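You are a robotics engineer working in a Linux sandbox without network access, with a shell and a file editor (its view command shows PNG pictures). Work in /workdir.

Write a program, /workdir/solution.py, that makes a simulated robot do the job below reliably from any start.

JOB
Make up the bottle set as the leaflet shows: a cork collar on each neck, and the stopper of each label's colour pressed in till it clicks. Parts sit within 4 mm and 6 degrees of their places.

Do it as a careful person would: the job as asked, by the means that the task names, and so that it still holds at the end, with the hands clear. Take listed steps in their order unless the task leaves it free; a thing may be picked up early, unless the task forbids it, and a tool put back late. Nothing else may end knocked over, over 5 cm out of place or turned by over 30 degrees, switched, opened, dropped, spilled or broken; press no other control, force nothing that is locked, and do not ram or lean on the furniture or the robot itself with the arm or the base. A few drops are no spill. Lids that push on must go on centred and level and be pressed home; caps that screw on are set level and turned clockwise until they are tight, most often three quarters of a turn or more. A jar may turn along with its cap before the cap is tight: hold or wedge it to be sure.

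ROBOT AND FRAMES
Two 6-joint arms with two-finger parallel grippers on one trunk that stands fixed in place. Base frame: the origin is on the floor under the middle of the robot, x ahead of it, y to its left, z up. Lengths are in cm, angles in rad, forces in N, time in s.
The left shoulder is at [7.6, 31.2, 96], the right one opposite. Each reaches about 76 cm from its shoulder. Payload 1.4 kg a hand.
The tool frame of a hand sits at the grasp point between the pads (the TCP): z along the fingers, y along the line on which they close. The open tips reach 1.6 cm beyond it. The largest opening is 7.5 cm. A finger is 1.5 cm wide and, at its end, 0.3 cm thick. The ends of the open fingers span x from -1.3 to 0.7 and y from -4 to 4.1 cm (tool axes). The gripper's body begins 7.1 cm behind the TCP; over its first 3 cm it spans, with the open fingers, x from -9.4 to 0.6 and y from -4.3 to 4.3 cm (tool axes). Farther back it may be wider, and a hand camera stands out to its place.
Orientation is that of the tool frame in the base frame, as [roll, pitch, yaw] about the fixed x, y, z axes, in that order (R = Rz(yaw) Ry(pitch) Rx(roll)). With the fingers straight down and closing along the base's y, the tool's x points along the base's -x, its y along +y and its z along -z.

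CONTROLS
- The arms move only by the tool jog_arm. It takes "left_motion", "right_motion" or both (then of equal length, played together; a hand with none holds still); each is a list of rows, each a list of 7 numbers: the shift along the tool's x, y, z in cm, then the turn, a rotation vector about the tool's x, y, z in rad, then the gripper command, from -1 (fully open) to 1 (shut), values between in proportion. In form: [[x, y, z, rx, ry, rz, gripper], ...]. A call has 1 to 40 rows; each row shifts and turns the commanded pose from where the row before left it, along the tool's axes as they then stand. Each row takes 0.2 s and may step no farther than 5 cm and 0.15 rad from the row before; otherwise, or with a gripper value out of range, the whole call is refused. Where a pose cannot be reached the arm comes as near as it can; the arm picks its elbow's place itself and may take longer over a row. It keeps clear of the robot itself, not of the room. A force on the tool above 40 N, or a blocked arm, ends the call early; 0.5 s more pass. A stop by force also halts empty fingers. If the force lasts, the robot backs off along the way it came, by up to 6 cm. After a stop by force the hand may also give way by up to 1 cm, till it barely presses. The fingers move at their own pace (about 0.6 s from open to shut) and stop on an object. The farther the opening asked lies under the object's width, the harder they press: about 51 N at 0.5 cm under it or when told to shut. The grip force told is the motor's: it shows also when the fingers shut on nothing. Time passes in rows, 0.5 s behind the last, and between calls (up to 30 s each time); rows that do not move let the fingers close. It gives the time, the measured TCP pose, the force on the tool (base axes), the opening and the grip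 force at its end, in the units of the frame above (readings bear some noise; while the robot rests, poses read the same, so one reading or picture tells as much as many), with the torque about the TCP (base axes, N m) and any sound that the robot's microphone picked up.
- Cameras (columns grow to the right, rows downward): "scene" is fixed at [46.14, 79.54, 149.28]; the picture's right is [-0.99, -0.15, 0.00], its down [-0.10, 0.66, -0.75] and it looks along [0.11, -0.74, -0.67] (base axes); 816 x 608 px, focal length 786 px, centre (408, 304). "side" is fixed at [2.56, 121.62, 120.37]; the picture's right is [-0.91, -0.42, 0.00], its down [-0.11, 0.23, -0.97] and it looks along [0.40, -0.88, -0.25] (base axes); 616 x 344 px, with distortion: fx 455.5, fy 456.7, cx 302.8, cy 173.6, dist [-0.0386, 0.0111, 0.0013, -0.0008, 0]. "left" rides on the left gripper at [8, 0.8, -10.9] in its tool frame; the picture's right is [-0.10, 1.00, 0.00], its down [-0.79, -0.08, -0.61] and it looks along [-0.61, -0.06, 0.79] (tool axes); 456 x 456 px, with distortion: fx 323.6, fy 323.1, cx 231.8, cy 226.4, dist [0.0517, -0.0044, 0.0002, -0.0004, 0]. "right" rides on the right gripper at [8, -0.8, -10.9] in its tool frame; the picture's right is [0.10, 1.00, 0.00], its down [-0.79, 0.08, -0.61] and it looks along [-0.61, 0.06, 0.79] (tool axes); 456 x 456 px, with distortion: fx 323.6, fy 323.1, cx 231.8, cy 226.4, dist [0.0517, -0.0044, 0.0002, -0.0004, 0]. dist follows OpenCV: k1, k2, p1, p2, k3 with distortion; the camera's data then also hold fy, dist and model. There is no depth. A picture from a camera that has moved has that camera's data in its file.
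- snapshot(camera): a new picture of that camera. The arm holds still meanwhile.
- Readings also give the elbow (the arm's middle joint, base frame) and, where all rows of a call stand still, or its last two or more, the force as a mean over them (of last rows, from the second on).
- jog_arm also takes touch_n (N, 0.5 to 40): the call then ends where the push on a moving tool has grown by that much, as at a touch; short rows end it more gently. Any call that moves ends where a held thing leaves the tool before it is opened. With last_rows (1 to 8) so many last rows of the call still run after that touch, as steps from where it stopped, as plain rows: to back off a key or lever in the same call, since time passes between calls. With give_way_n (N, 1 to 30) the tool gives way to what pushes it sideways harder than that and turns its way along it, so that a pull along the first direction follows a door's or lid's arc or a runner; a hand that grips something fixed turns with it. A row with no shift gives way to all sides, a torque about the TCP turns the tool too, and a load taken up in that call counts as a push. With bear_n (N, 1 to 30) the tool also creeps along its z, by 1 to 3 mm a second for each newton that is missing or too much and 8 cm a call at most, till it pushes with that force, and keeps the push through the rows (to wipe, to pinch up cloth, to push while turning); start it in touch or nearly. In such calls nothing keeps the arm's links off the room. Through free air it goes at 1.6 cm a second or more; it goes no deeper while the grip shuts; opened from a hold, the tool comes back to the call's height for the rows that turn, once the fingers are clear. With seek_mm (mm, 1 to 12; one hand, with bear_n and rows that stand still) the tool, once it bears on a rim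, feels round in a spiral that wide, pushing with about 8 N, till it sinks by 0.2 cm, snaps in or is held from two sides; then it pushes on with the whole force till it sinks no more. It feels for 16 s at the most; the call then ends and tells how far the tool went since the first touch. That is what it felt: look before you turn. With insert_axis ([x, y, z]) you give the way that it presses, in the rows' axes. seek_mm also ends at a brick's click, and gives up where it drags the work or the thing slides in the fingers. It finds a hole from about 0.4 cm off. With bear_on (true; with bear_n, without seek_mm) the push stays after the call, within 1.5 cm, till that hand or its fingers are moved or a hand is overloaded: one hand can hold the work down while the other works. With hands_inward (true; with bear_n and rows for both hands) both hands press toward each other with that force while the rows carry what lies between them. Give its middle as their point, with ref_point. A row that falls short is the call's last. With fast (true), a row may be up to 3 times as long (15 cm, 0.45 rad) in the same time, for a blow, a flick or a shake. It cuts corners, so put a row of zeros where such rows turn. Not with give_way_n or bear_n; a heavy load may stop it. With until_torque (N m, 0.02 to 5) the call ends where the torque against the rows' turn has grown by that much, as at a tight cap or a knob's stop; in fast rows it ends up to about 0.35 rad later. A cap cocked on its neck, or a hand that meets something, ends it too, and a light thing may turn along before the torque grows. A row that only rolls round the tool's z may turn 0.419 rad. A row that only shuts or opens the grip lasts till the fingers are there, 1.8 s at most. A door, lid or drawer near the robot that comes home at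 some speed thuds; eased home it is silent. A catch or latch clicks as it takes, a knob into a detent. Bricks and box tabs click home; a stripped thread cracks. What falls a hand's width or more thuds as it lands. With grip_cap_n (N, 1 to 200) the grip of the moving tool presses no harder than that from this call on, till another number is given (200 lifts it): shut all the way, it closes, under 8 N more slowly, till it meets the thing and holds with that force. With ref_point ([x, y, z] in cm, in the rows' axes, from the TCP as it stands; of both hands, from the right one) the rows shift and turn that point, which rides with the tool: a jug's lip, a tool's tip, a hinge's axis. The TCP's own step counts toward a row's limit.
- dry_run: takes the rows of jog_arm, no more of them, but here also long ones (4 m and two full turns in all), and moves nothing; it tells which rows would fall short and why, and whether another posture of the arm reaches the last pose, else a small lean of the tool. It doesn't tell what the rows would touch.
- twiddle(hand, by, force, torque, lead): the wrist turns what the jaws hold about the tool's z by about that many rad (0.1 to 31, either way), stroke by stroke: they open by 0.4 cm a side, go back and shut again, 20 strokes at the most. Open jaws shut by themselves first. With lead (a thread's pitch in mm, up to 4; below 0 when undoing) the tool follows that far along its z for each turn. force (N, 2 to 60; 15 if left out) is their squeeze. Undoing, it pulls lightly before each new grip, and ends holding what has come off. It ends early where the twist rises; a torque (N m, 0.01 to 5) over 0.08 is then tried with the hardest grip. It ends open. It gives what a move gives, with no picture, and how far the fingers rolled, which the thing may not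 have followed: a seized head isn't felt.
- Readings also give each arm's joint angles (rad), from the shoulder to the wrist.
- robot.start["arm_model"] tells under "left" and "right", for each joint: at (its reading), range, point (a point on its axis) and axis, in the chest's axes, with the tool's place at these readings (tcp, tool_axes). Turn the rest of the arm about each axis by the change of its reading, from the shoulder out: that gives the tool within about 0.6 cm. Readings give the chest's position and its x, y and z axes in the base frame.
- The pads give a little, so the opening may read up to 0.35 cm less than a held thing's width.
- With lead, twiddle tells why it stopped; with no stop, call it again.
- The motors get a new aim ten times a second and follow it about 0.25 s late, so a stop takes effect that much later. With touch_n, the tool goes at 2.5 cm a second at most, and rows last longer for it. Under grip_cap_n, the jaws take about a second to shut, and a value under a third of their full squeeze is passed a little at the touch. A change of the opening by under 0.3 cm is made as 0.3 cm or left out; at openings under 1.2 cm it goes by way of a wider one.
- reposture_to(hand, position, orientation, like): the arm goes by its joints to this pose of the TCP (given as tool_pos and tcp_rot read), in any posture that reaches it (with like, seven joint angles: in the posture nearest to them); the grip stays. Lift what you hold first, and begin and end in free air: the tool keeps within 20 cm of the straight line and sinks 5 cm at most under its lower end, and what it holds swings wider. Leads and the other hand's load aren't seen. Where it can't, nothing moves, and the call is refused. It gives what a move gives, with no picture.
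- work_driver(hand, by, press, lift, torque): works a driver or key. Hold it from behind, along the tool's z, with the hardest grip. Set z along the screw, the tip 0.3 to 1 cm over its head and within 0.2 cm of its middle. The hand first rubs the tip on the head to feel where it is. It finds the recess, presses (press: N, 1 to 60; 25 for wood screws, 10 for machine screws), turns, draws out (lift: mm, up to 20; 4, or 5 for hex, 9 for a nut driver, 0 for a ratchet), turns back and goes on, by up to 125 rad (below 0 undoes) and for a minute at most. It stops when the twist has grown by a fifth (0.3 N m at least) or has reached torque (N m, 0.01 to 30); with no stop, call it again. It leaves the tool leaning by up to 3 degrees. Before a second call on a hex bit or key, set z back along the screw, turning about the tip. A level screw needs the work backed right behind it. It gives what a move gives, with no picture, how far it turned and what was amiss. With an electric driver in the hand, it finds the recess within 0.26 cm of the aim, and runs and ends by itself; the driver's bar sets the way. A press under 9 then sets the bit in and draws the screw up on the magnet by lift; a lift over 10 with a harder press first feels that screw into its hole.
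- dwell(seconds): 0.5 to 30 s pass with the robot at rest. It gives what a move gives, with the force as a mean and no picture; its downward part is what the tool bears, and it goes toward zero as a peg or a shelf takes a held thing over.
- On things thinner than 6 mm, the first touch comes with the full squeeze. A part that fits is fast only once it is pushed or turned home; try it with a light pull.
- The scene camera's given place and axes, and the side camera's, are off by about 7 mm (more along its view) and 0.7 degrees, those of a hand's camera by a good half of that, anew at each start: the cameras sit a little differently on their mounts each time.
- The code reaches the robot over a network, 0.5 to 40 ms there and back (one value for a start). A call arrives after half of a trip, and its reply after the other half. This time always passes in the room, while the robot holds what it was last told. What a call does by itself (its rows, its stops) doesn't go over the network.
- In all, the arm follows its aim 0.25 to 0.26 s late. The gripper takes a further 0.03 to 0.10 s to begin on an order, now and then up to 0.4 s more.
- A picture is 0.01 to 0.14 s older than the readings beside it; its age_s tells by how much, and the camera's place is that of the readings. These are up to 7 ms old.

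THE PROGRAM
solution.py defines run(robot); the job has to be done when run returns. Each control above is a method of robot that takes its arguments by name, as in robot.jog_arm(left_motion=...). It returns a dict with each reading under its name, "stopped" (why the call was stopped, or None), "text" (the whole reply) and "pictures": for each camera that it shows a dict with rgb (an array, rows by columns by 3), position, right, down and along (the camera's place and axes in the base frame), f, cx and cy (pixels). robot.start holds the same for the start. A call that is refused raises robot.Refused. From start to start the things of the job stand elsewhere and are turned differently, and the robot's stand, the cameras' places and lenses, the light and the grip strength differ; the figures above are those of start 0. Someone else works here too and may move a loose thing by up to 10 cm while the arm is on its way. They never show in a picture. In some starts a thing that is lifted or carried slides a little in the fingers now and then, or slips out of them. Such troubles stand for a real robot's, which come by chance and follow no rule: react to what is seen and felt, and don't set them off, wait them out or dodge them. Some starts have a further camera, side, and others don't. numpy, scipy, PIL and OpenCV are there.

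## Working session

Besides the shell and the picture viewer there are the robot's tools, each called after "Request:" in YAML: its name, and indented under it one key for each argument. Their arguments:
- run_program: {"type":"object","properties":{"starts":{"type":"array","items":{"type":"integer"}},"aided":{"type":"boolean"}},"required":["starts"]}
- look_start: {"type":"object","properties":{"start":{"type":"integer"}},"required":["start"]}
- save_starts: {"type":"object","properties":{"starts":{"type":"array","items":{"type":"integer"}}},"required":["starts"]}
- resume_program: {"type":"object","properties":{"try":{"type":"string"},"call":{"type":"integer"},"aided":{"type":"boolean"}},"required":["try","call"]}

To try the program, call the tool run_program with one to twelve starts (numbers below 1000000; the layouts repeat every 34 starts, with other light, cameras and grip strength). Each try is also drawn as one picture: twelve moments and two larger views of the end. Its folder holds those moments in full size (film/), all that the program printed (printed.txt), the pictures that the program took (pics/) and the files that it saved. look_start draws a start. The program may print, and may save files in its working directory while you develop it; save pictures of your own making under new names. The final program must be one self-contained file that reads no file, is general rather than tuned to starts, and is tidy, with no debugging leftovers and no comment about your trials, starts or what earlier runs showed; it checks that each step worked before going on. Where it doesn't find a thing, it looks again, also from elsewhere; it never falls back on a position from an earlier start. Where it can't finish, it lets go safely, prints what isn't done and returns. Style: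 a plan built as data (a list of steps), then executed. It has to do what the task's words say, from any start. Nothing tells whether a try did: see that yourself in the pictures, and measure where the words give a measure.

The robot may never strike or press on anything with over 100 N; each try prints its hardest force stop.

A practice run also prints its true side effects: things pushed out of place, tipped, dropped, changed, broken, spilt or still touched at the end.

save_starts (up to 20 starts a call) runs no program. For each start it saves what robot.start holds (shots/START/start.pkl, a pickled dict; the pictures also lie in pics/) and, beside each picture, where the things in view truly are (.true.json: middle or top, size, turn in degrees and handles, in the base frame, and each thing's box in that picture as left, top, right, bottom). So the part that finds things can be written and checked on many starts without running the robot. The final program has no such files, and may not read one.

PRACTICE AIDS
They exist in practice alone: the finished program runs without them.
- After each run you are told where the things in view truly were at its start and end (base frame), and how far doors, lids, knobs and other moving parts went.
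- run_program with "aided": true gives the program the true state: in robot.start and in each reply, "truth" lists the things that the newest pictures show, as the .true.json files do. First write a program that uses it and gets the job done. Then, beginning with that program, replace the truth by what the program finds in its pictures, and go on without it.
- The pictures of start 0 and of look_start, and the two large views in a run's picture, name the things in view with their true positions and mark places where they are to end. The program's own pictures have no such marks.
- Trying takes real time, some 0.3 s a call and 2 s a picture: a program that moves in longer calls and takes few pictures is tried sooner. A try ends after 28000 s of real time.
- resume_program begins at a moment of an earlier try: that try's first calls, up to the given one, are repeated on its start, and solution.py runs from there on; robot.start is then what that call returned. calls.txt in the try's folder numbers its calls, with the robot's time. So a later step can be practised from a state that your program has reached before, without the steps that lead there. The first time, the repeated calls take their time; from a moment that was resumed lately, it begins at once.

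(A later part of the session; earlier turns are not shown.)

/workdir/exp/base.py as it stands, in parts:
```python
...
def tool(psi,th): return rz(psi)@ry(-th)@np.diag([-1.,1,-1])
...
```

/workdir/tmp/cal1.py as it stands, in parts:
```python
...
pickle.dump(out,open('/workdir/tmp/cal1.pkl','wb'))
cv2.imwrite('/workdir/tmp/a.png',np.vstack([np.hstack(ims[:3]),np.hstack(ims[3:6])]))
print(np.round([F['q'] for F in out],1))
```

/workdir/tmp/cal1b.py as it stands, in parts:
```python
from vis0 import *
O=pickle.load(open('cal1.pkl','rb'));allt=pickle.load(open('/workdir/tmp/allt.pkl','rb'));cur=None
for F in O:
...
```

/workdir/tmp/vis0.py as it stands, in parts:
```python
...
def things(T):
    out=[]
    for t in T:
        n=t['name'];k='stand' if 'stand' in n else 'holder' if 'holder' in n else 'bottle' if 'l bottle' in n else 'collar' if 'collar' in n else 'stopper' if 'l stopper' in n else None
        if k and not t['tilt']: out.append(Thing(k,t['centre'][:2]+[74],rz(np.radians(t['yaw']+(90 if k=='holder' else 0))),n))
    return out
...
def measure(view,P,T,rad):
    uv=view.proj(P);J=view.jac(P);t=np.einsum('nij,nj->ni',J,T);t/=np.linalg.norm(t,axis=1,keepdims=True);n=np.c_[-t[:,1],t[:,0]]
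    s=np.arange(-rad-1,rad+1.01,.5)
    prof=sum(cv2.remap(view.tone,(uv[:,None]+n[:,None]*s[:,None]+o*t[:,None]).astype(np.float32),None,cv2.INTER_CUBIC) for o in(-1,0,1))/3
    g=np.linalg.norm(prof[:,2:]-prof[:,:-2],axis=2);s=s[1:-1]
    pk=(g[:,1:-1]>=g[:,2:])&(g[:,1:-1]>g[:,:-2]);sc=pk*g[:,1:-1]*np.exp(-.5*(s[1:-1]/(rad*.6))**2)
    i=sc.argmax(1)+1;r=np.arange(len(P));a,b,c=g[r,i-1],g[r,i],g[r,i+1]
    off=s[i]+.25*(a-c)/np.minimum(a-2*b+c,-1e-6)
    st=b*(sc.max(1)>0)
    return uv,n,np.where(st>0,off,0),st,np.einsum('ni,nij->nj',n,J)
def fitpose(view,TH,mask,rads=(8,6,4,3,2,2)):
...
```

Request:
run_program:
  starts: [0,7]

```text
start 0: the program ran to its end; ended at 320 s after 137 calls; force stops 0; side effects: none; picture: runs/008_start0/film.png
truly, at the start (base frame, cm): bottle stand middle [56.3, 14.0, 75.5], turned -88.0 degrees; green trial bottle middle [66.7, 22.0, 79.6], turned 125.0 degrees; cork neck collar middle [55.6, -28.6, 74.6], turned 179.0 degrees; brown trial bottle middle [46.9, 16.1, 79.6], turned -170.0 degrees; cork neck collar middle [73.4, -11.8, 74.6], turned -84.0 degrees; blue trial bottle middle [61.5, 38.7, 79.6], turned -123.0 degrees; cork neck collar middle [49.2, -18.5, 74.6], turned 67.0 degrees; clear trial bottle middle [47.9, 25.0, 79.6], turned 96.0 degrees; cork neck collar middle [41.1, -24.0, 74.6], turned -106.0 degrees; red trial stopper middle [43.3, 8.3, 75.7], turned -38.0 degrees; black trial stopper middle [65.6, 12.9, 75.7], turned 120.0 degrees; white trial stopper middle [67.2, -25.4, 75.7], turned -17.0 degrees; yellow trial stopper middle [41.1, -13.4, 75.7], turned 167.0 degrees
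truly, at the end (base frame, cm): bottle stand middle [56.3, 14.0, 75.5], turned -88.0 degrees; green trial bottle middle [66.7, 22.0, 79.6], turned 125.0 degrees; cork neck collar middle [55.6, -28.6, 74.6], turned 179.0 degrees; brown trial bottle middle [46.9, 16.1, 79.6], turned -170.0 degrees; cork neck collar middle [73.4, -11.8, 74.6], turned -84.0 degrees; blue trial bottle middle [61.5, 38.7, 79.6], turned -123.0 degrees; cork neck collar middle [49.2, -18.5, 74.6], turned 67.0 degrees; clear trial bottle middle [47.9, 25.0, 79.6], turned 96.0 degrees; cork neck collar middle [41.1, -24.0, 74.6], turned -106.0 degrees; red trial stopper middle [43.3, 8.3, 75.7], turned -38.0 degrees; black trial stopper middle [65.6, 12.9, 75.7], turned 120.0 degrees; white trial stopper middle [67.2, -25.4, 75.7], turned -17.0 degrees; yellow trial stopper middle [41.1, -13.4, 75.7], turned 167.0 degrees
none [-1.9 11.2  1.8  1.9  5.6 -1.1] [ 4.3 18.1 18.  13.2 11.3 11.6]
fast [ 0.6 -6.4  6.4  0.8 -6.2  1.6] [ 4.5  1.9 11.7  4.8  0.9  3.9]
slow [-2.3 -4.3 10.2 -1.8 -2.5 -3.8] [2.7 0.4 1.4 2.3 1.6 1.8]
vslow [-6.7 -4.5  9.7  0.4 -5.3 -5.4] [1.5 2.7 1.9 1.6 1.9 1.4]
tail [-4.1 -4.7 10.3  1.  -4.1 -5.9] [2.3 0.7 2.3 2.3 2.  0.3]
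none [-2.7 -0.2 20.7 -5.6  5.3 -0.7] [ 6.5 26.6 18.9 20.1 10.7  8.6]
fast [-2.1  4.4  5.9 -4.7 -1.2  1.6] [ 4.4 19.  13.2  7.4  9.5  3.3]
slow [-2.6  6.8  0.7  3.1 -2.3 -0.7] [1.7 3.6 4.8 2.5 1.8 0.6]
vslow [-3.1  5.6  8.8 -2.5 -3.   0.2] [0.7 2.2 2.7 3.2 0.7 0.5]
tail [-3.3  4.9  7.6 -1.2 -2.4  1. ] [0.5 2.5 2.1 3.  0.8 1.1]
before [30.15 52.26 80.58] [30. 52. 80.]
touch [30.11 52.27 72.64] [0.4, 0.5, 2.5] []
still [30.19, 52.36, 72.6] [0.26, 0.58, 2.63]
up10 [-0.63 -0.68  8.5 ] [-0.35, -0.71, -2.77]
repost [-0.03 -0.04 -0.02] 280.5 []
sync [-1.8  1.2  3.7  1.9 -0.4  0. ]
seek [30.08 52.28 69.58] 308.7 [-0.7, -0.2, 2.7] []
up10 [-0.57 -0.61  8.55]
sync [ 1.2 -1.6  5.2 -0.7 -0.8 -1. ]

start 7: the program ran to its end; ended at 325 s after 137 calls; force stops 0; side effects: none; picture: runs/008_start7/film.png
truly, at the start (base frame, cm): bottle stand middle [34.0, 8.3, 75.5], turned 80.0 degrees; green trial bottle middle [55.7, 13.5, 79.6], turned 85.0 degrees; cork neck collar middle [52.4, -28.4, 74.6], turned 103.0 degrees; brown trial bottle middle [47.1, 18.9, 79.6], turned -135.0 degrees; cork neck collar middle [59.8, -10.5, 74.6], turned 166.0 degrees; blue trial bottle middle [41.8, 35.3, 79.6], turned 142.0 degrees; cork neck collar middle [56.3, -2.4, 74.6], turned 177.0 degrees; clear trial bottle middle [28.9, 42.7, 79.6], turned -54.0 degrees; cork neck collar middle [46.4, -2.6, 74.6], turned 53.0 degrees; red trial stopper middle [45.7, -20.4, 75.7], turned 1.0 degrees; black trial stopper middle [36.2, -35.6, 75.7], turned -165.0 degrees; white trial stopper middle [44.7, -32.8, 75.7], turned 53.0 degrees; yellow trial stopper middle [30.2, -20.3, 75.7], turned -50.0 degrees; stopper holder middle [40.0, -13.5, 75.2], turned -90.0 degrees
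truly, at the end (base frame, cm): bottle stand middle [34.0, 8.3, 75.5], turned 80.0 degrees; green trial bottle middle [55.7, 13.5, 79.6], turned 85.0 degrees; cork neck collar middle [52.4, -28.4, 74.6], turned 103.0 degrees; brown trial bottle middle [47.1, 18.9, 79.6], turned -135.0 degrees; cork neck collar middle [59.8, -10.5, 74.6], turned 166.0 degrees; blue trial bottle middle [41.8, 35.3, 79.6], turned 142.0 degrees; cork neck collar middle [56.3, -2.4, 74.6], turned 177.0 degrees; clear trial bottle middle [28.9, 42.7, 79.6], turned -54.0 degrees; cork neck collar middle [46.4, -2.6, 74.6], turned 53.0 degrees; red trial stopper middle [45.7, -20.4, 75.7], turned 1.0 degrees; black trial stopper middle [36.2, -35.6, 75.7], turned -165.0 degrees; white trial stopper middle [44.7, -32.8, 75.7], turned 53.0 degrees; yellow trial stopper middle [30.2, -20.3, 75.7], turned -50.0 degrees; stopper holder middle [40.0, -13.5, 75.2], turned -90.0 degrees; leaflet middle [74.6, 18.0, 87.3], turned -82.0 degrees
none [-5.4 13.3  0.5  3.   5.3 -1.3] [ 7.2 15.7 18.9 14.9 14.2  9.1]
fast [-0.1 -3.5  4.6  1.7 -4.1  0.7] [ 4.7  3.6 12.6  6.8  1.1  1.3]
slow [-4.4 -2.3  6.7  0.2 -1.8 -3.9] [3.8 1.7 4.  2.5 2.2 5.1]
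vslow [-7.1 -2.9  9.7  1.3 -3.3 -5.8] [2.7 3.5 2.1 1.2 2.6 2.3]
tail [-4.7  1.8  6.9 -1.6 -1.  -3.9] [3.3 3.4 3.3 2.4 2.  3. ]
none [-4.3  1.1 15.5 -0.7  3.5 -3.6] [ 7.7 25.6 17.3 19.7 11.7  8.5]
fast [-2.4  7.1  1.1 -2.6  0.1  0.9] [ 5.1 18.5 10.7  8.2  8.   3.5]
slow [-2.2  9.2 -3.8  3.5 -1.4  1.1] [2.3 1.8 7.4 6.3 1.7 1.3]
vslow [-2.6  8.1  2.2  2.  -0.8  1.8] [1.1 6.6 3.8 2.8 2.6 2.1]
tail [-4.1  7.4  4.   1.5 -0.2  2. ] [1.3 5.7 5.8 5.5 1.5 1.6]
before [30.18 52.44 80.74] [30. 52. 80.]
STOP stopped in row 14 (left hand): the force on the tool changed by as much as was asked; the commanded pose now lies on the row's line, as far along as the tool got ['t: 275.1', "left joints allow a turn about the tool's z of: [2.094, -2.094]", "stopped in row 14 (left hand): the force on the tool changed by as much as was asked; the commanded pose now lies on the row's line, as far along as the tool got"]
touch [30.01 52.43 75.65] [-0.2, -0.2, 3.6] ["stopped in row 14 (left hand): the force on the tool changed by as much as was asked; the commanded pose now lies on the row's line, as far along as the tool got"]
still [30.01, 52.43, 75.66] [0.04, -0.26, 1.59]
up10 [-0.56 -0.55  8.99] [0.18, -0.78, -3.33]
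repost [-0.01 -0.04 -0.02] 278.9 []
sync [ 1.7 -5.  13.6 -4.8  4.   1.5]
seek [30.24 52.41 75.63] 313.3 [2.5, 0.5, 11.9] ['the left tool went since the first touch: [0.0, 0.01, 0.0]']
up10 [-0.82 -0.82  7.64]
sync [-2.2  4.3  2.6 -0.1  1.5 -0.3]
```

```bash
mkdir -p /workdir/src; cd /workdir
cat > src/1_geometry.py <<'E'
"""Makes up the bottle set: bottles into the stand, a collar on each neck, the stoppers pressed home.

One Gaussian belief holds the errors of both arms and all cameras together with the poses of the
things. Every picture refines it by fitting the outlines of the things to the edges that it shows.
Lengths are in cm, angles in rad, and poses are 4 x 4 matrices.
"""
import itertools
from dataclasses import dataclass, field

import cv2
import numpy as np
from scipy.linalg import block_diag
from scipy.spatial import ConvexHull
from scipy.spatial.transform import Rotation

# ------------------------------------------------------------------ geometry

X, Y, Z = np.eye(3)
TABLE_HEIGHT = 74.0
SIDES = {"left": 1, "right": -1}
JOINT_LOW = np.array([-2.583, -1.536, 0.035, -1.536, 0.035, -2.059])
JOINT_HIGH = np.array([3.019, 2.059, 3.054, 1.536, 3.107, 2.059])
FINGERS_DOWN = np.diag([-1.0, 1.0, -1.0])
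FULL_OPENING = 7.5


class Setback(Exception):
    """A step did not work out; the message says how."""


def turn(vector):
    return cv2.Rodrigues(np.asarray(vector, float))[0]


def turn_vector(rotation):
    return Rotation.from_matrix(rotation).as_rotvec()


def pose(position=(0, 0, 0), rotation=np.eye(3)):
    matrix = np.eye(4)
    matrix[:3, :3], matrix[:3, 3] = rotation, position
    return matrix


def inverse(matrix):
    return pose(-matrix[:3, 3] @ matrix[:3, :3], matrix[:3, :3].T)


def carry(matrix, points):
    return np.asarray(points) @ matrix[:3, :3].T + matrix[:3, 3]


def shifted(matrix, shift):
    return pose(matrix[:3, 3] + shift, matrix[:3, :3])


def length(vectors):
    return np.linalg.norm(vectors, axis=-1)


def unit(vectors):
    return vectors / (length(vectors)[..., None] + 1e-12)


def skew(v):
    return np.array([[0, -v[2], v[1]], [v[2], 0, -v[0]], [-v[1], v[0], 0]])


def twists(point, axes):
    """Motions about the origin for shifts along three axes, then turns about them through a point."""
    return np.block([[axes, skew(point) @ axes], [np.zeros((3, 3)), axes]])


def twists_at(point, motions):
    """Restates motions about the origin as the shift of a point and the turn about it."""
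    return np.vstack([motions[:3] - skew(point) @ motions[3:], motions[3:]])


def tool_rotation(heading, pitch):
    """Fingers down, then raised by the pitch toward the heading."""
    return turn(Z * heading) @ turn(-Y * pitch) @ FINGERS_DOWN


def arm_root(side):
    return np.array([6.0, 30.0 * side, 92.0])


def forward(side, joints):
    """The tool's pose, and a point and the direction of each joint's axis."""
    axes = (-side * Z, Y, Y, Y, side * Z, -side * X)
    links = ((2, 0, 4), (0, 0, 26.4), (24.5, 0, 6), (7.4, 0, 0), (3.5, 0, 0), (13.13, 0, -4.4))
    angles = joints - np.array([0, 0, 1, 0, 1, 0]) * np.pi / 2
    position, rotation, points, directions = arm_root(side), np.eye(3), [], []
    for axis, link, angle in zip(axes, links, angles):
        points.append(position)
        directions.append(rotation @ axis)
        rotation = rotation @ turn(axis * angle)
        position = position + rotation @ link
    return pose(position, rotation @ turn(Y * np.pi / 2)), np.array(points), np.array(directions)


def backward(side, tool):
    """The joint angles for a tool pose, or None where the arm is too short."""
    wrist = carry(tool, (-4.4, 0, -16.63)) - arm_root(side) - 4 * Z
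    swing = np.arctan2(wrist[1], wrist[0])
    local = turn(-Z * swing) @ tool[:3, :3]
    pitch, yaw = np.arctan2(-local[2, 2], local[0, 2]), np.arcsin(np.clip(local[1, 2], -1, 1))
    out, up = np.hypot(*wrist[:2]) - 2 - 7.4 * np.cos(pitch), wrist[2] + 7.4 * np.sin(pitch)
    upper, fore = 26.4, np.hypot(24.5, 6)
    cosine = (out ** 2 + up ** 2 - upper ** 2 - fore ** 2) / (2 * upper * fore)
    if abs(cosine) > 1:
        return None
    bend = np.arccos(cosine)
    shoulder = np.arctan2(out, up) - np.arctan2(fore * np.sin(bend), upper + fore * cosine)
    elbow = bend + np.arctan2(6, 24.5)
    rest = (turn(Y * pitch) @ turn(Z * yaw)).T @ local[:, 1]
    return np.array([-side * swing, shoulder, elbow, pitch - shoulder - elbow + np.pi / 2,
                     np.pi / 2 + side * yaw, -side * np.arctan2(rest[2], rest[1])])


def joint_margin(joints):
    return min((joints - JOINT_LOW).min(), (JOINT_HIGH - joints).min())


def gravity_torques(tool, points, directions):
    """Rough torques (N m) of the links' weights about the joints."""
    masses = ((points[1:3].mean(0), 1.4), (points[2:4].mean(0), 1.0), (points[4], 0.45),
              (points[5], 0.4), (carry(tool, (-4, 0, -9)), 0.7))
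    torques = np.zeros(6)
    for last, (centre, mass) in enumerate(masses, 2):
        lever = centre - points[:last]
        torques[:last] += 0.0981 * mass * (lever[:, 0] * directions[:last, 1] - lever[:, 1] * directions[:last, 0])
    return torques


E
cat > src/2_shapes.py <<'E'
# ------------------------------------------------------------------ shapes

@dataclass
class Tube:
    """A cylinder about the z axis, with or without a bore."""
    radius: float
    low: float
    high: float
    bore: float = 0.0

    def depth(self, origins, rays, grow):
        """How far each ray runs inside."""
        def wall(radius):
            square = (rays[:, :2] ** 2).sum(1) + 1e-12
            middle = -(origins[:, :2] * rays[:, :2]).sum(1) / square
            half = np.sqrt(np.maximum(middle ** 2 - ((origins[:, :2] ** 2).sum(1) - radius ** 2) / square, 0))
            return middle - half, middle + half

        low, high = (self.low - grow - origins[:, 2]) / rays[:, 2], (self.high + grow - origins[:, 2]) / rays[:, 2]
        enter, leave = wall(self.radius + grow)
        enter = np.maximum(np.maximum(enter, np.minimum(low, high)), 0)
        leave = np.minimum(leave, np.maximum(low, high))
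        if not self.bore:
            return leave - enter
        bore_enter, bore_leave = wall(self.bore - grow)
        return leave - enter - np.maximum(np.minimum(leave, bore_leave) - np.maximum(enter, bore_enter), 0)

    def distance(self, points):
        out = np.hypot(points[..., 0], points[..., 1]) - self.radius
        up = np.maximum(self.low - points[..., 2], points[..., 2] - self.high)
        return np.hypot(np.maximum(out, 0), np.maximum(up, 0)) + np.minimum(np.maximum(out, up), 0)


class Hull:
    """The convex body around some corners."""

    def __init__(self, corners):
        self.planes = np.unique(ConvexHull(np.array(list(corners), float)).equations.round(6), axis=0)

    def depth(self, origins, rays, grow):
        """How far each ray runs inside."""
        slope = rays @ self.planes[:, :3].T + 1e-12
        hits = (grow - self.planes[:, 3] - origins @ self.planes[:, :3].T) / slope
        return np.where(slope > 0, hits, np.inf).min(1) - np.where(slope < 0, hits, 0).max(1).clip(0)

    def distance(self, points):
        return (points @ self.planes[:, :3].T + self.planes[:, 3]).max(-1)


def ring(radius, height, centre=0.0, count=36):
    """Points on a level circle, and the steps from each to the next."""
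    angles = np.arange(count) * 2 * np.pi / count
    spokes = radius * np.c_[np.cos(angles), np.sin(angles), np.zeros(count)]
    return spokes + (centre, 0, height), np.cross(Z, spokes) * 2 * np.pi / count


def line(start, end, spacing=0.7):
    """Points on a straight line, and the steps from each to the next."""
    span = np.subtract(end, start)
    count = max(1, round(length(span) / spacing))
    return start + np.outer(np.arange(count) + 0.5, span / count), np.tile(span / count, (count, 1))


@dataclass
class Shape:
    """What a thing fills, and the edges that it shows; walls are the flanks of its round parts."""
    name: str
    solids: list
    edges: list
    walls: list = field(default_factory=list)
    radius: float = 0.0
    height: float = 0.0

    def outline(self, eye):
        pieces = list(self.edges)
        for (radius, low, high), sign in itertools.product(self.walls, (1, -1)):
            angle = np.arctan2(eye[1], eye[0]) + sign * np.arccos(radius / max(radius, np.hypot(*eye[:2])))
            flank = radius * np.array([np.cos(angle), np.sin(angle), 0])
            pieces.append(line(flank + Z * low, flank + Z * high, 0.3))
        return tuple(np.vstack(part) for part in zip(*pieces))

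    def hides(self, points, eye, grow=0.0):
        rays = unit(eye - points) + 1e-9
        return np.any([solid.depth(points, rays, grow) > 0.15 for solid in self.solids], 0)

    def distance(self, points):
        return np.min([solid.distance(points) for solid in self.solids], 0)


def board(name, size, holes, hole_radius):
    """A block with a row of holes along its x axis."""
    x, y, top = size[0] / 2, size[1] / 2, size[2]
    edges = [ring(hole_radius, top, centre) for centre in holes]
    for sign, z in itertools.product((1, -1), (0.05, top)):
        edges += [line((0.3 - x, sign * y, z), (x - 0.3, sign * y, z)), line((sign * x, 0.3 - y, z), (sign * x, y - 0.3, z))]
    return Shape(name, [Hull(itertools.product((-x, x), (-y, y), (0, top)))], edges, radius=np.hypot(x, y), height=top)


def gripper(opening):
    """The hand in the tool's frame; its edges are those that its own camera sees of the fingers."""
    half = opening / 2
    solids, edges = [Hull(itertools.product((-9.4, 0.7), (-8, 8), (-10, -6.2)))], []
    for sign in (1, -1):
        def finger(*corners):
            return [(x, sign * (half + y), z) for x, y, z in corners]

        tip = finger((0.7, 0, 1.3), (0.7, 0.25, 1.3), (-0.5, 0, 1.6), (-0.5, 0.25, 1.6))
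        waist = finger((0.7, 0, -1.3), (0.7, 0.66, -1.3), (-2.7, 0, -1.3), (-2.7, 0.5, -1.3))
        root = finger((0.7, 0, -7.1), (0.7, 3.1, -7.1), (-7, 0, -7.1), (-7, 2, -7.1))
        solids += [Hull(tip + waist), Hull(waist + root)]
        inner = finger((-0.984, 0, 1), (-1.846, 0, 0), (-3.663, 0, -3), (-4.453, 0, -4))
        outer = finger((0.7, 0.253, 1), (0.7, 0.66, -1.3), (0.7, 2.211, -5))
        edges += [line(a, b, 0.25) for edge in (inner, outer) for a, b in itertools.pairwise(edge)]
    return Shape("gripper", solids, edges)


HOLES = (-11.4, -3.8, 3.8, 11.4)
STAND = board("stand", (31.0, 7.6, 3.0), HOLES, 2.15)
HOLDER = board("holder", (24.4, 4.8, 2.4), (-9.3, -3.1, 3.1, 9.3), 1.0)
BOTTLE = Shape("bottle", [Tube(2.05, 0, 7.8), Tube(1.17, 7.8, 11.15)],
               [ring(2.06, 0.28), ring(2.1, 3.0), ring(2.1, 6.6), ring(1.23, 11.2)],
               [(2.08, 0.5, 2.8), (2.1, 3.2, 6.4), (2.06, 6.8, 7.4), (1.22, 8.4, 11.0)], radius=2.1, height=11.2)
COLLAR = Shape("collar", [Tube(2.0, 0, 1.23, bore=1.35)], [ring(2.02, 0.07), ring(2.01, 1.23), ring(1.34, 1.25)],
               [(2.04, 0.2, 1.1)], radius=2.05, height=1.3)
STOPPER = Shape("stopper", [Tube(0.85, 0, 2.0), Tube(1.48, 2.0, 3.33)],
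                [ring(0.87, 0.12, count=24), ring(1.48, 1.9), ring(1.48, 3.38)],
                [(0.91, 0.3, 1.8), (1.53, 2.15, 3.15)], radius=1.55, height=3.4)


E
cat > src/3_belief.py <<'E'
# ------------------------------------------------------------------ belief

class Belief:
    """A joint Gaussian over everything uncertain, handed out in blocks."""

    def __init__(self):
        self.mean, self.cov = np.zeros(0), np.zeros((0, 0))

    def claim(self, sigma, mean=0.0):
        block = slice(len(self.mean), len(self.mean) + len(sigma))
        self.mean = np.r_[self.mean, np.zeros(len(sigma)) + mean]
        self.cov = block_diag(self.cov, np.diag(np.square(sigma)))
        return block

    def reset(self, block, sigma):
        self.mean[block] = 0
        self.cov[block, :] = self.cov[:, block] = 0
        self.loosen(block, sigma)

    def loosen(self, block, sigma):
        """Adds doubt: sigma is one figure for each number, or a matrix with a column for each cause."""
        causes = np.diag(sigma) if np.ndim(sigma) == 1 else sigma
        self.cov[block, block] += causes @ causes.T


class Frame:
    """An uncertain pose that rides on a parent frame, or stands in the room."""

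    def __init__(self, belief, parent=None, home=np.eye(4), sigma=np.zeros(6)):
        self.belief, self.parent, self.home = belief, parent, home
        self.block = belief.claim(sigma)

    def attach(self, parent, home, sigma):
        self.parent, self.home = parent, home
        self.belief.reset(self.block, sigma)

    def local(self):
        error = self.belief.mean[self.block]
        return pose(self.home[:3, 3] + error[:3], turn(error[3:]) @ self.home[:3, :3])

    def pose(self):
        return self.parent.pose() @ self.local() if self.parent else self.local()

    def position(self):
        return self.pose()[:3, 3]

    def motions(self):
        """How the frame moves with each number of the belief."""
        motions = self.parent.motions() if self.parent else np.zeros((6, len(self.belief.mean)))
        motions[:, self.block] += twists(self.position(), self.parent.pose()[:3, :3] if self.parent else np.eye(3))
        return motions


class Thing(Frame):
    """A thing on the table, in a hand or on another thing."""

    def __init__(self, belief, shape, colour=""):
        super().__init__(belief)
        self.shape, self.colour = shape, colour
        self.name = f"{colour} {shape.name}".strip()
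        self.found = False


class Linkage:
    """Where an arm's tool truly is, given what its motors read.

    The errors are those of the arm's root, and for each joint an offset, a yield under the arm's
    weight, play toward the side that it is pushed to, and a remainder that is new after each move.
    """
    ROOT = (0, 0, 0, 0, -0.0165, 0), (1.3, 0.35, 0.2, 0.004, 0.006, 0.005)
    OFFSET = (0.004, 0.003, 0.002, 0, 0, 0), (0.006, 0.005, 0.005, 0.05, 0.03, 0.05)
    YIELD = (0, 0.0008, 0.0004, 0.0045, 0.016, 0), (0, 0.0003, 0.0006, 0.002, 0.007, 0.004)
    PLAY = (-0.0029, -0.00065, -0.0003, -0.0005, -0.0014, -0.0009), (0.0008,) * 6
    REMAINDER = (0.0008, 0.0007, 0.0008, 0.0012, 0.0012, 0.0012)

    def __init__(self, belief, side):
        self.belief, self.side = belief, side
        self.root = Frame(belief, None, pose(arm_root(side), turn(self.ROOT[0][3:])), self.ROOT[1])
        self.terms = [belief.claim(sigma, mean) for mean, sigma in (self.OFFSET, self.YIELD, self.PLAY)]
        self.terms.append(belief.claim(self.REMAINDER))
        self.joints = self.factors = None

    def observe(self, joints, pushed):
        if self.joints is not None and np.abs(joints - self.joints).max() > 0.001:
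            self.belief.reset(self.terms[-1], self.REMAINDER)
        self.joints, self.factors = joints, self.factors_at(joints, pushed)

    def factors_at(self, joints, pushed):
        return 1.0, gravity_torques(*forward(self.side, joints)), pushed, 1.0

    def errors(self, factors):
        return sum(self.belief.mean[term] * factor for term, factor in zip(self.terms, factors))

    def mounting(self):
        return self.root.pose() @ pose(-arm_root(self.side))

    def pose(self):
        return self.mounting() @ forward(self.side, self.joints + self.errors(self.factors))[0]

    def joint_motions(self):
        _, points, directions = forward(self.side, self.joints + self.errors(self.factors))
        mounting = self.mounting()
        directions = directions @ mounting[:3, :3].T
        return np.vstack([np.cross(carry(mounting, points), directions).T, directions.T])

    def motions(self):
        motions, by_joint = self.root.motions(), self.joint_motions()
        for term, factor in zip(self.terms, self.factors):
            motions[:, term] += by_joint * factor
        return motions

    def solve(self, tool, pushed=None):
        """What the motors must read for the tool to be there; rough unless the joints' push is given."""
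        joints = backward(self.side, inverse(self.mounting()) @ tool)
        if joints is None:
            return None
        readings = joints - self.errors((*self.factors[:2], 0, 0))
        return readings if pushed is None else joints - self.errors(self.factors_at(readings, pushed)[:3])


E
cat > src/4_tracking.py <<'E'
# ------------------------------------------------------------------ pictures

class Picture:
    """One picture, with the lens that took it and the uncertain frame of its camera."""

    def __init__(self, data, camera):
        self.camera, self.rgb = camera, np.asarray(data["rgb"])
        self.size = np.array(self.rgb.shape[1::-1])
        self.focal = np.array([data["f"], data.get("fy", data["f"])])
        self.centre = np.array([data["cx"], data["cy"]]) - 0.5
        self.distortion = data.get("dist", (0.0, 0.0))[:2]
        self.smooth = cv2.GaussianBlur(self.rgb.astype(np.float32), (0, 0), 0.6)
        self.ridges = None

    def pixels(self, local):
        """Projects points that are given in the camera's frame."""
        flat = local[..., :2] / np.maximum(local[..., 2:], 0.5)
        square = np.minimum((flat ** 2).sum(-1, keepdims=True), 2)
        return flat * (1 + square * (self.distortion[0] + square * self.distortion[1])) * self.focal + self.centre

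    def project(self, points):
        return self.pixels(carry(inverse(self.camera.pose()), points))

    def slopes(self, points):
        """Pixels of the points, and how they change as the points shift."""
        pixels = self.project(points + np.vstack([np.zeros(3), 1e-3 * np.eye(3)])[:, None])
        return pixels[0], np.moveaxis(pixels[1:] - pixels[0], 0, -1) / 1e-3

    def covers(self, points, border=5):
        local = carry(inverse(self.camera.pose()), points)
        pixels = self.pixels(local)
        return (local[..., 2] > 3) & ((pixels > border) & (pixels < self.size - 1 - border)).all(-1)

    def sample(self, pixels, image=None, method=cv2.INTER_LINEAR):
        image = self.smooth if image is None else image
        flat = pixels.reshape(-1, 2).astype(np.float32)
        grid = np.resize(flat, (len(flat) // 4096 + 1, min(len(flat), 4096), 2))
        values = cv2.remap(image, grid, None, method, borderMode=cv2.BORDER_REPLICATE)
        return values.reshape(-1, *image.shape[2:])[:len(flat)].reshape(*pixels.shape[:-1], *image.shape[2:])

    def nearest_edges(self, pixels, along, radius):
        """Offset and contrast of the likeliest edge across each piece of outline."""
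        steps = np.arange(-radius - 1, radius + 1.01, 0.5)
        across = pixels[:, None] + (along[:, ::-1] * (-1, 1))[:, None] * steps[:, None]
        strips = [self.sample(across + k * along[:, None], method=cv2.INTER_CUBIC) for k in (-1.2, 0, 1.2)]
        profile = sum(strips) / 3
        slope = length(profile[:, 2:] - profile[:, :-2])
        skewed = length(strips[2] - strips[0])[:, 1:-1] / 2.4
        contrast = np.maximum(slope - 1.5 * skewed, 0) / (profile[:, 1:-1].mean(2) + 25)
        peaks = (slope[:, 1:-1] >= slope[:, 2:]) & (slope[:, 1:-1] > slope[:, :-2])
        merit = peaks * np.sqrt(contrast[:, 1:-1]) * np.exp(-0.5 * (steps[2:-2] / (0.7 * radius)) ** 2)
        rows, best = np.arange(len(pixels)), merit.argmax(1) + 1
        before, peak, after = (slope[rows, best + k] for k in (-1, 0, 1))
        seen = merit.max(1) > 0
        offset = steps[best + 1] + 0.25 * (before - after) / np.minimum(before - 2 * peak + after, -1e-6)
        return np.where(seen, offset, 0), contrast[rows, best] * seen

    def edge_scores(self, pixels, along):
        """How well an edge of the right direction runs within a pixel or two of each place."""
        if self.ridges is None:
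            tone = np.log(self.smooth + 25)
            dx, dy = cv2.Sobel(tone, cv2.CV_32F, 1, 0) / 8, cv2.Sobel(tone, cv2.CV_32F, 0, 1) / 8
            xx, xy, yy = (cv2.GaussianBlur((a * b).sum(2), (0, 0), 0.8) for a, b in ((dx, dx), (dx, dy), (dy, dy)))
            angles = (np.arange(8) * np.pi / 8).astype(np.float32)
            slopes = [np.sqrt(np.abs(xx * s * s - 2 * xy * s * c + yy * c * c)) for s, c in zip(np.sin(angles), np.cos(angles))]
            self.ridges = np.zeros((8, *xx.shape), np.float32)
            for k in range(8):
                edge = np.maximum(slopes[k] - 1.5 * slopes[k - 4], 0)
                edge /= edge + 0.06
                self.ridges[k] = cv2.GaussianBlur(cv2.dilate(edge, np.ones((3, 3))), (0, 0), 1.0) - cv2.blur(edge, (21, 21))
        direction = np.rint(np.arctan2(along[..., 1], along[..., 0]) * 8 / np.pi).astype(int) % 8
        spot = np.rint(pixels).astype(int).clip(0, self.size - 1)
        return self.ridges[direction, spot[..., 1], spot[..., 0]]


def hidden(points, eye, blockers, owner=None):
    """Which points lie behind a blocker as seen from the eye."""
    covered = np.zeros(len(points), bool)
    for blocker in blockers:
        back = inverse(blocker.pose())
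        covered |= blocker.shape.hides(carry(back, points), carry(back, eye), 0.0 if blocker is owner else 0.2)
    return covered


class Trace:
    """The part of a thing's outline that a picture should show, and how it lies to the picture's edges."""

    def __init__(self, picture, thing, blockers):
        self.picture, self.thing = picture, thing
        place, eye = thing.pose(), picture.camera.position()
        own_eye = carry(inverse(place), eye)
        points, steps = thing.shape.outline(own_eye)
        facing = ~thing.shape.hides(points, own_eye) if thing in blockers else np.ones(len(points), bool)
        shown = facing & picture.covers(carry(place, points))
        if shown.any():
            shown[shown] = ~hidden(carry(place, points[shown]), eye, [b for b in blockers if b is not thing])
        self.points, self.steps, self.share = points[shown], steps[shown], shown.sum() / facing.sum()
        self.support = 0.0

    def aim(self):
        """Projects the outline as now believed; the slopes are for a motion of the thing against the camera."""
        place = self.thing.pose()
        arms = self.points @ place[:3, :3].T
        self.pixels, slopes = self.picture.slopes(arms + place[:3, 3])
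        along = np.einsum("nij,nj->ni", slopes, self.steps @ place[:3, :3].T)
        self.along, self.weights = unit(along), np.minimum(length(along) / 4, 1)
        self.slopes = np.concatenate([slopes, np.cross(arms[:, None], slopes)], 2)
        self.motions = twists_at(place[:3, 3], self.thing.motions() - self.picture.camera.motions())

    def measure(self, radius):
        self.aim()
        self.offsets, contrast = self.picture.nearest_edges(self.pixels, self.along, radius)
        self.sharpness = np.clip(contrast / 0.08, 0, 1) ** 2
        self.across = np.einsum("ni,nij->nj", self.along[:, ::-1] * (-1, 1), self.slopes)
        agreement = self.sharpness / (1 + (self.offsets / 0.9) ** 4)
        self.support = agreement @ self.weights / (self.weights.sum() + 2)
        return self.support


def fit(belief, traces, prior, radii):
    """Moves the mean till the outlines lie on the edges; returns the drop in covariance and the strain on the prior."""
    scatter = np.diag(np.tile([0.015] * 3 + [0.002] * 3, len(traces)) ** 2)
    for radius in radii:
        for trace in traces:
            trace.measure(radius)
        motions = np.vstack([trace.motions for trace in traces])
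        cross = belief.cov @ motions.T
        spread, start = motions @ cross + scatter, motions @ (prior - belief.mean)
        moves = np.zeros(len(start))
        for _ in range(5):
            blocks, pulls = [], []
            for trace, move in zip(traces, moves.reshape(-1, 6)):
                misfit = (trace.offsets - trace.across @ move) / (0.3 * radius)
                weighted = trace.across.T * (trace.weights * trace.sharpness / (1 + misfit ** 2) / (0.3 * radius) ** 2)
                blocks.append(weighted @ trace.across)
                pulls.append(weighted @ trace.offsets)
            information = block_diag(*blocks)
            blend = np.linalg.inv(np.eye(len(start)) + information @ spread)
            pull = blend @ (np.concatenate(pulls) - information @ start)
            moves = start + spread @ pull
        belief.mean = prior + cross @ pull
    drop = cross @ blend @ information @ cross.T
    return (drop + drop.T) / 2, pull @ spread @ pull


def likely_means(belief, traces, count=3):
    """Tries the belief's widest doubts on a grid; returns the means that put the outlines best on edges."""
    for trace in traces:
        trace.aim()
    values, vectors = np.linalg.eigh(belief.cov)
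    root = vectors * np.sqrt(values.clip(0))
    pick = slice(None, None, 1 + sum(len(trace.points) for trace in traces) // 250)
    slopes = np.vstack([trace.slopes[pick] @ (trace.motions @ root) for trace in traces])
    pixels, along, weights = (np.concatenate([getattr(trace, name)[pick] for trace in traces])
                              for name in ("pixels", "along", "weights"))
    flat = slopes.reshape(-1, len(root))
    values, vectors = np.linalg.eigh(flat.T @ flat / len(pixels))
    widths, modes = np.sqrt(values[:-4:-1].clip(1e-6)), vectors[:, :-4:-1]
    reach = np.minimum(3 * widths / 2.5, 24).astype(int)
    axes = [np.linspace(-3, 3, 2 * steps + 1) * (steps > 0) for steps in reach]
    grid = np.stack(np.meshgrid(*axes), -1).reshape(-1, 3)
    grid = grid[length(grid) <= 3.05]
    flow = (slopes @ modes).astype(np.float32)
    scores = np.concatenate([traces[0].picture.edge_scores(pixels + np.einsum("gk,nik->gni", part, flow), along) @ weights
                             for part in np.array_split(grid, 1 + len(grid) // 4000)])
    scores = scores / weights.sum() - 0.003 * length(grid) ** 2
    means = []
    while len(means) < count and np.isfinite(scores.max()):
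        best = grid[scores.argmax()]
        means.append(belief.mean + root @ modes @ best)
        scores[length((grid - best) * widths) < 6] = -np.inf
    return means


def track(picture, things, blockers, least=0.4):
    """Updates the belief with the things that the picture bears out; returns the traces of all in view."""
    belief = picture.camera.belief

    def traces_of(chosen):
        return [trace for trace in (Trace(picture, thing, blockers) for thing in chosen) if len(trace.points) >= 12]

    prior, traces = belief.mean.copy(), traces_of(things)
    best, best_merit = prior, -np.inf
    for mean in likely_means(belief, traces) if traces else []:
        belief.mean = mean
        traces = traces_of(things)
        if traces:
            strain = fit(belief, traces, prior, (5, 3, 2))[1]
            merit = sum((trace.measure(2) - 0.2) * trace.weights.sum() for trace in traces) - 0.2 * strain
            if merit > best_merit:
                best, best_merit = belief.mean, merit
    belief.mean = best
    traces = traces_of(things)
    borne_out = [trace for trace in traces if trace.measure(2) > least]
    if borne_out:
        belief.cov = belief.cov - fit(belief, borne_out, prior, (2, 2))[0]
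    else:
        belief.mean = prior
    for trace in traces:
        trace.measure(2)
    return {trace.thing: trace for trace in traces}


E
cat > tmp/core.py <<'E'
import glob,pickle,sys,time
for f in sorted(glob.glob('/workdir/src/[0-9]_*.py')): exec(compile(open(f).read(),f,'exec'))
np.set_printoptions(precision=3,suppress=True,linewidth=170)
allt=pickle.load(open('/workdir/tmp/allt.pkl','rb'))
def overlay(pic,traces,sc=2):
    im=cv2.resize(pic.rgb,None,fx=sc,fy=sc,interpolation=cv2.INTER_CUBIC)[...,::-1].copy()
    for t in traces:
        for u,o,s in zip(t.pixels,t.offsets,t.sharpness): cv2.circle(im,tuple(((u+.5)*sc-.5).round().astype(int)),1,(0,255,0) if s>.4 and abs(o)<1 else (0,0,255),-1)
        cv2.putText(im,'%.2f'%t.support,tuple((t.pixels.mean(0)*sc).astype(int)),0,.45,(255,0,255),1)
    return im
def tile(ims,n,out='/workdir/tmp/a.png'):
    h=max(i.shape[0] for i in ims);w=max(i.shape[1] for i in ims)
    ims=[np.pad(i,((0,h-i.shape[0]),(0,w-i.shape[1]),(0,0))) for i in ims]
    while len(ims)%n: ims.append(ims[0]*0)
    cv2.imwrite(out,np.vstack([np.hstack(ims[k:k+n]) for k in range(0,len(ims),n)]))
def shape_of(n): return STAND if 'stand' in n else HOLDER if 'holder' in n else BOTTLE if 'l bottle' in n else COLLAR if 'collar' in n else STOPPER if 'l stopper' in n else None
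def true_pose(t): return pose(t['centre'][:2]+[74],turn(Z*np.radians(t['yaw']+(90 if 'holder' in t['name'] else 0))))
E
cat > tmp/t1.py <<'E'
from core import *
ims=[];SUP={}
for st in map(int,sys.argv[1:]):
    L=pickle.load(open(f'../runs/006_start{st}/log.pkl','rb'));b=Belief();rng=np.random.default_rng(0)
    A={h:Linkage(b,s) for h,s in SIDES.items()};C={};G={}
    for h,s in SIDES.items():
        u,_,v=np.linalg.svd(np.array([[-.0975*s,-.787,-.609],[.995,-.077*s,-.060*s],[0,-.612,.791]]))
        C[h]=Frame(b,A[h],pose((8,.78*s,-10.9),u@v),[.27,.25,.36,.005,.005,.005]);G[h]=Thing(b,gripper(7.5));G[h].attach(A[h],np.eye(4),np.zeros(6))
    T=[]
    for t in allt[st]:
        if shape_of(t['name']) and not t['tilt']:
            th=Thing(b,shape_of(t['name']),t['name'].split()[0]);th.true=true_pose(t);th.attach(None,shifted(th.true,np.r_[rng.normal(0,.25,2),0]),[.3,.3,0,0,0,.02*(th.shape in(STAND,HOLDER))]);T.append(th)
    t0=time.time();n=0;seen=set()
    for e in L:
        if e['kind']!='pic' or e['cam'] not in SIDES: continue
        h=e['h'];A[h].observe(e['qm'],np.tanh((e['qc']-e['qm'])/.004));p=Picture(e['pic'],C[h]);before=A[h].pose()
        if h not in seen: f=track(p,[G[h]],[]);seen.add(h);print('fingers',f[G[h]].support,b.mean[C[h].block],np.sqrt(np.diag(b.cov))[C[h].block])
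        tr=track(p,T,T+[G[h]]);n+=1;d=inverse(before)@A[h].pose()
        print(h,'jump %.2f cm %.2f deg'%(length(d[:3,3]),np.degrees(length(turn_vector(d[:3,:3])))),' '.join('%s%.2f'%(t.name[:2]+t.shape.name[0],x.support) for t,x in tr.items())) if len(sys.argv)<3 else None
        for t,x in tr.items(): SUP.setdefault(t.name,[]).append(x.support)
        if n%5==0: ims.append(overlay(p,tr.values(),1.4))
    err=np.array([t.position()-t.true[:3,3] for t in T])[:,:2];print(st,'time',(time.time()-t0)/n,'err mean',err.mean(0),'sd',err.std(0))
for k,v in SUP.items(): print(k,len(v),np.percentile(v,[2,10,50,90]))
tile(ims[:6],3)
E
cd tmp; export OMP_NUM_THREADS=1 OPENBLAS_NUM_THREADS=1; python3 t1.py 1
```

```text
fingers 0.85706854363141 [ 0.384  0.267 -0.35  -0.004 -0.005  0.004] [0.033 0.066 0.034 0.003 0.003 0.004]
left jump 0.78 cm 5.49 deg bos0.84 grb0.80 blb0.81
left jump 0.34 cm 0.55 deg bos0.92 coc0.89 brb0.87 coc0.84 blb0.78 coc0.71 coc0.72 res0.62 bls0.76 whs0.74 yes0.79 sth0.93
left jump 0.05 cm 0.04 deg bos0.93 coc0.90 brb0.87 coc0.83 blb0.78 coc0.73 coc0.72 res0.60 bls0.77 whs0.74 yes0.78 sth0.93
left jump 0.02 cm 0.02 deg bos0.93 coc0.89 brb0.87 coc0.84 blb0.79 coc0.73 coc0.72 res0.61 bls0.77 whs0.74 yes0.79 sth0.92
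left jump 0.14 cm 0.24 deg bos0.77 coc0.87 blb0.76 res0.81 yes0.82
left jump 0.04 cm 0.17 deg bos0.78 coc0.87 blb0.81 res0.70 yes0.79
left jump 0.05 cm 0.09 deg bos0.78 coc0.90 blb0.77 res0.73 yes0.80
left jump 0.15 cm 0.26 deg brb0.89 coc0.81 coc0.83 coc0.90 res0.79 whs0.78 yes0.61 sth0.74
left jump 0.12 cm 0.24 deg brb0.89 coc0.80 coc0.66 coc0.92 res0.76 whs0.79 yes0.68 sth0.74
left jump 0.06 cm 0.15 deg brb0.88 coc0.78 coc0.81 coc0.81 res0.80 whs0.77 yes0.67 sth0.71
left jump 0.25 cm 0.25 deg grb0.94 blb0.86 clb0.69
left jump 0.18 cm 0.41 deg bos0.26 coc0.00 brb0.62 coc0.84 coc0.00 coc0.79 whs0.00 yes0.68 sth0.09
left jump 0.09 cm 0.21 deg bos0.44 coc0.01 brb0.79 coc0.78 coc0.61 coc0.69 res0.63 bls0.01 whs0.41 yes0.59 sth0.35
left jump 0.07 cm 0.16 deg bos0.75 blb0.79 yes0.76
left jump 0.06 cm 0.13 deg bos0.93 brb0.82 coc0.86 blb0.76 coc0.88 yes0.82 sth0.90
left jump 0.20 cm 0.57 deg bos0.80 coc0.84 brb0.90 coc0.64 sth0.95
fingers 0.8070242292145136 [ 0.273 -0.099  0.233  0.003 -0.003 -0.002] [0.032 0.064 0.033 0.003 0.003 0.004]
right jump 0.58 cm 5.18 deg coc0.83 coc0.90 coc0.88 res0.79 bls0.63 whs0.70 sth0.93
right jump 0.32 cm 0.39 deg bos0.83 grb0.85 coc0.78 brb0.83 coc0.79 blb0.71 coc0.87 res0.77 yes0.60 sth0.88
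right jump 0.01 cm 0.01 deg bos0.83 grb0.87 coc0.79 brb0.82 coc0.79 blb0.70 coc0.89 res0.78 yes0.58 sth0.88
right jump 0.01 cm 0.01 deg bos0.84 grb0.87 coc0.81 brb0.81 coc0.78 blb0.71 coc0.88 res0.75 yes0.59 sth0.88
right jump 0.35 cm 0.75 deg brb0.67 coc0.67 coc0.60 coc0.78 res0.70 bls0.01 whs0.35 yes0.68 sth0.27
right jump 0.21 cm 0.50 deg brb0.71 coc0.72 coc0.68 coc0.83 res0.72 bls0.00 whs0.34 yes0.66 sth0.47
right jump 0.17 cm 0.22 deg brb0.71 coc0.68 coc0.81 coc0.78 res0.71 bls0.29 whs0.63 yes0.61 sth0.86
right jump 0.13 cm 0.22 deg coc0.84 coc0.85 bls0.69 whs0.62
right jump 0.05 cm 0.09 deg coc0.85 coc0.82 bls0.70 whs0.68
right jump 0.04 cm 0.09 deg coc0.82 coc0.83 bls0.72 whs0.52
right jump 0.18 cm 0.30 deg coc0.71 coc0.78 res0.78 whs0.62 yes0.55 sth0.95
right jump 0.08 cm 0.25 deg bos0.86 coc0.68 brb0.79 coc0.79 coc0.72 yes0.56 sth0.90
right jump 0.18 cm 0.25 deg bos0.83 grb0.89 blb0.86
right jump 0.07 cm 0.33 deg coc0.85 res0.65 whs0.58 sth0.75
right jump 0.11 cm 0.26 deg bos0.87 grb0.85 blb0.83 clb0.64
right jump 0.15 cm 0.25 deg bos0.89 grb0.93 blb0.85 yes0.56
1 time 0.16544649749994278 err mean [-0.069 -0.007] sd [0.076 0.043]
bottle stand 19 [0.328 0.692 0.835 0.929]
green bottle 8 [0.811 0.834 0.866 0.935]
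blue bottle 16 [0.705 0.708 0.784 0.855]
cork collar 69 [0.005 0.665 0.806 0.893]
brown bottle 17 [0.636 0.692 0.824 0.888]
red stopper 19 [0.606 0.615 0.729 0.79 ]
black stopper 11 [0.003 0.006 0.691 0.772]
white stopper 17 [0.111 0.348 0.629 0.773]
yellow stopper 22 [0.552 0.558 0.675 0.798]
stopper holder 20 [0.16  0.343 0.879 0.935]
clear bottle 2 [0.641 0.645 0.663 0.681]
```

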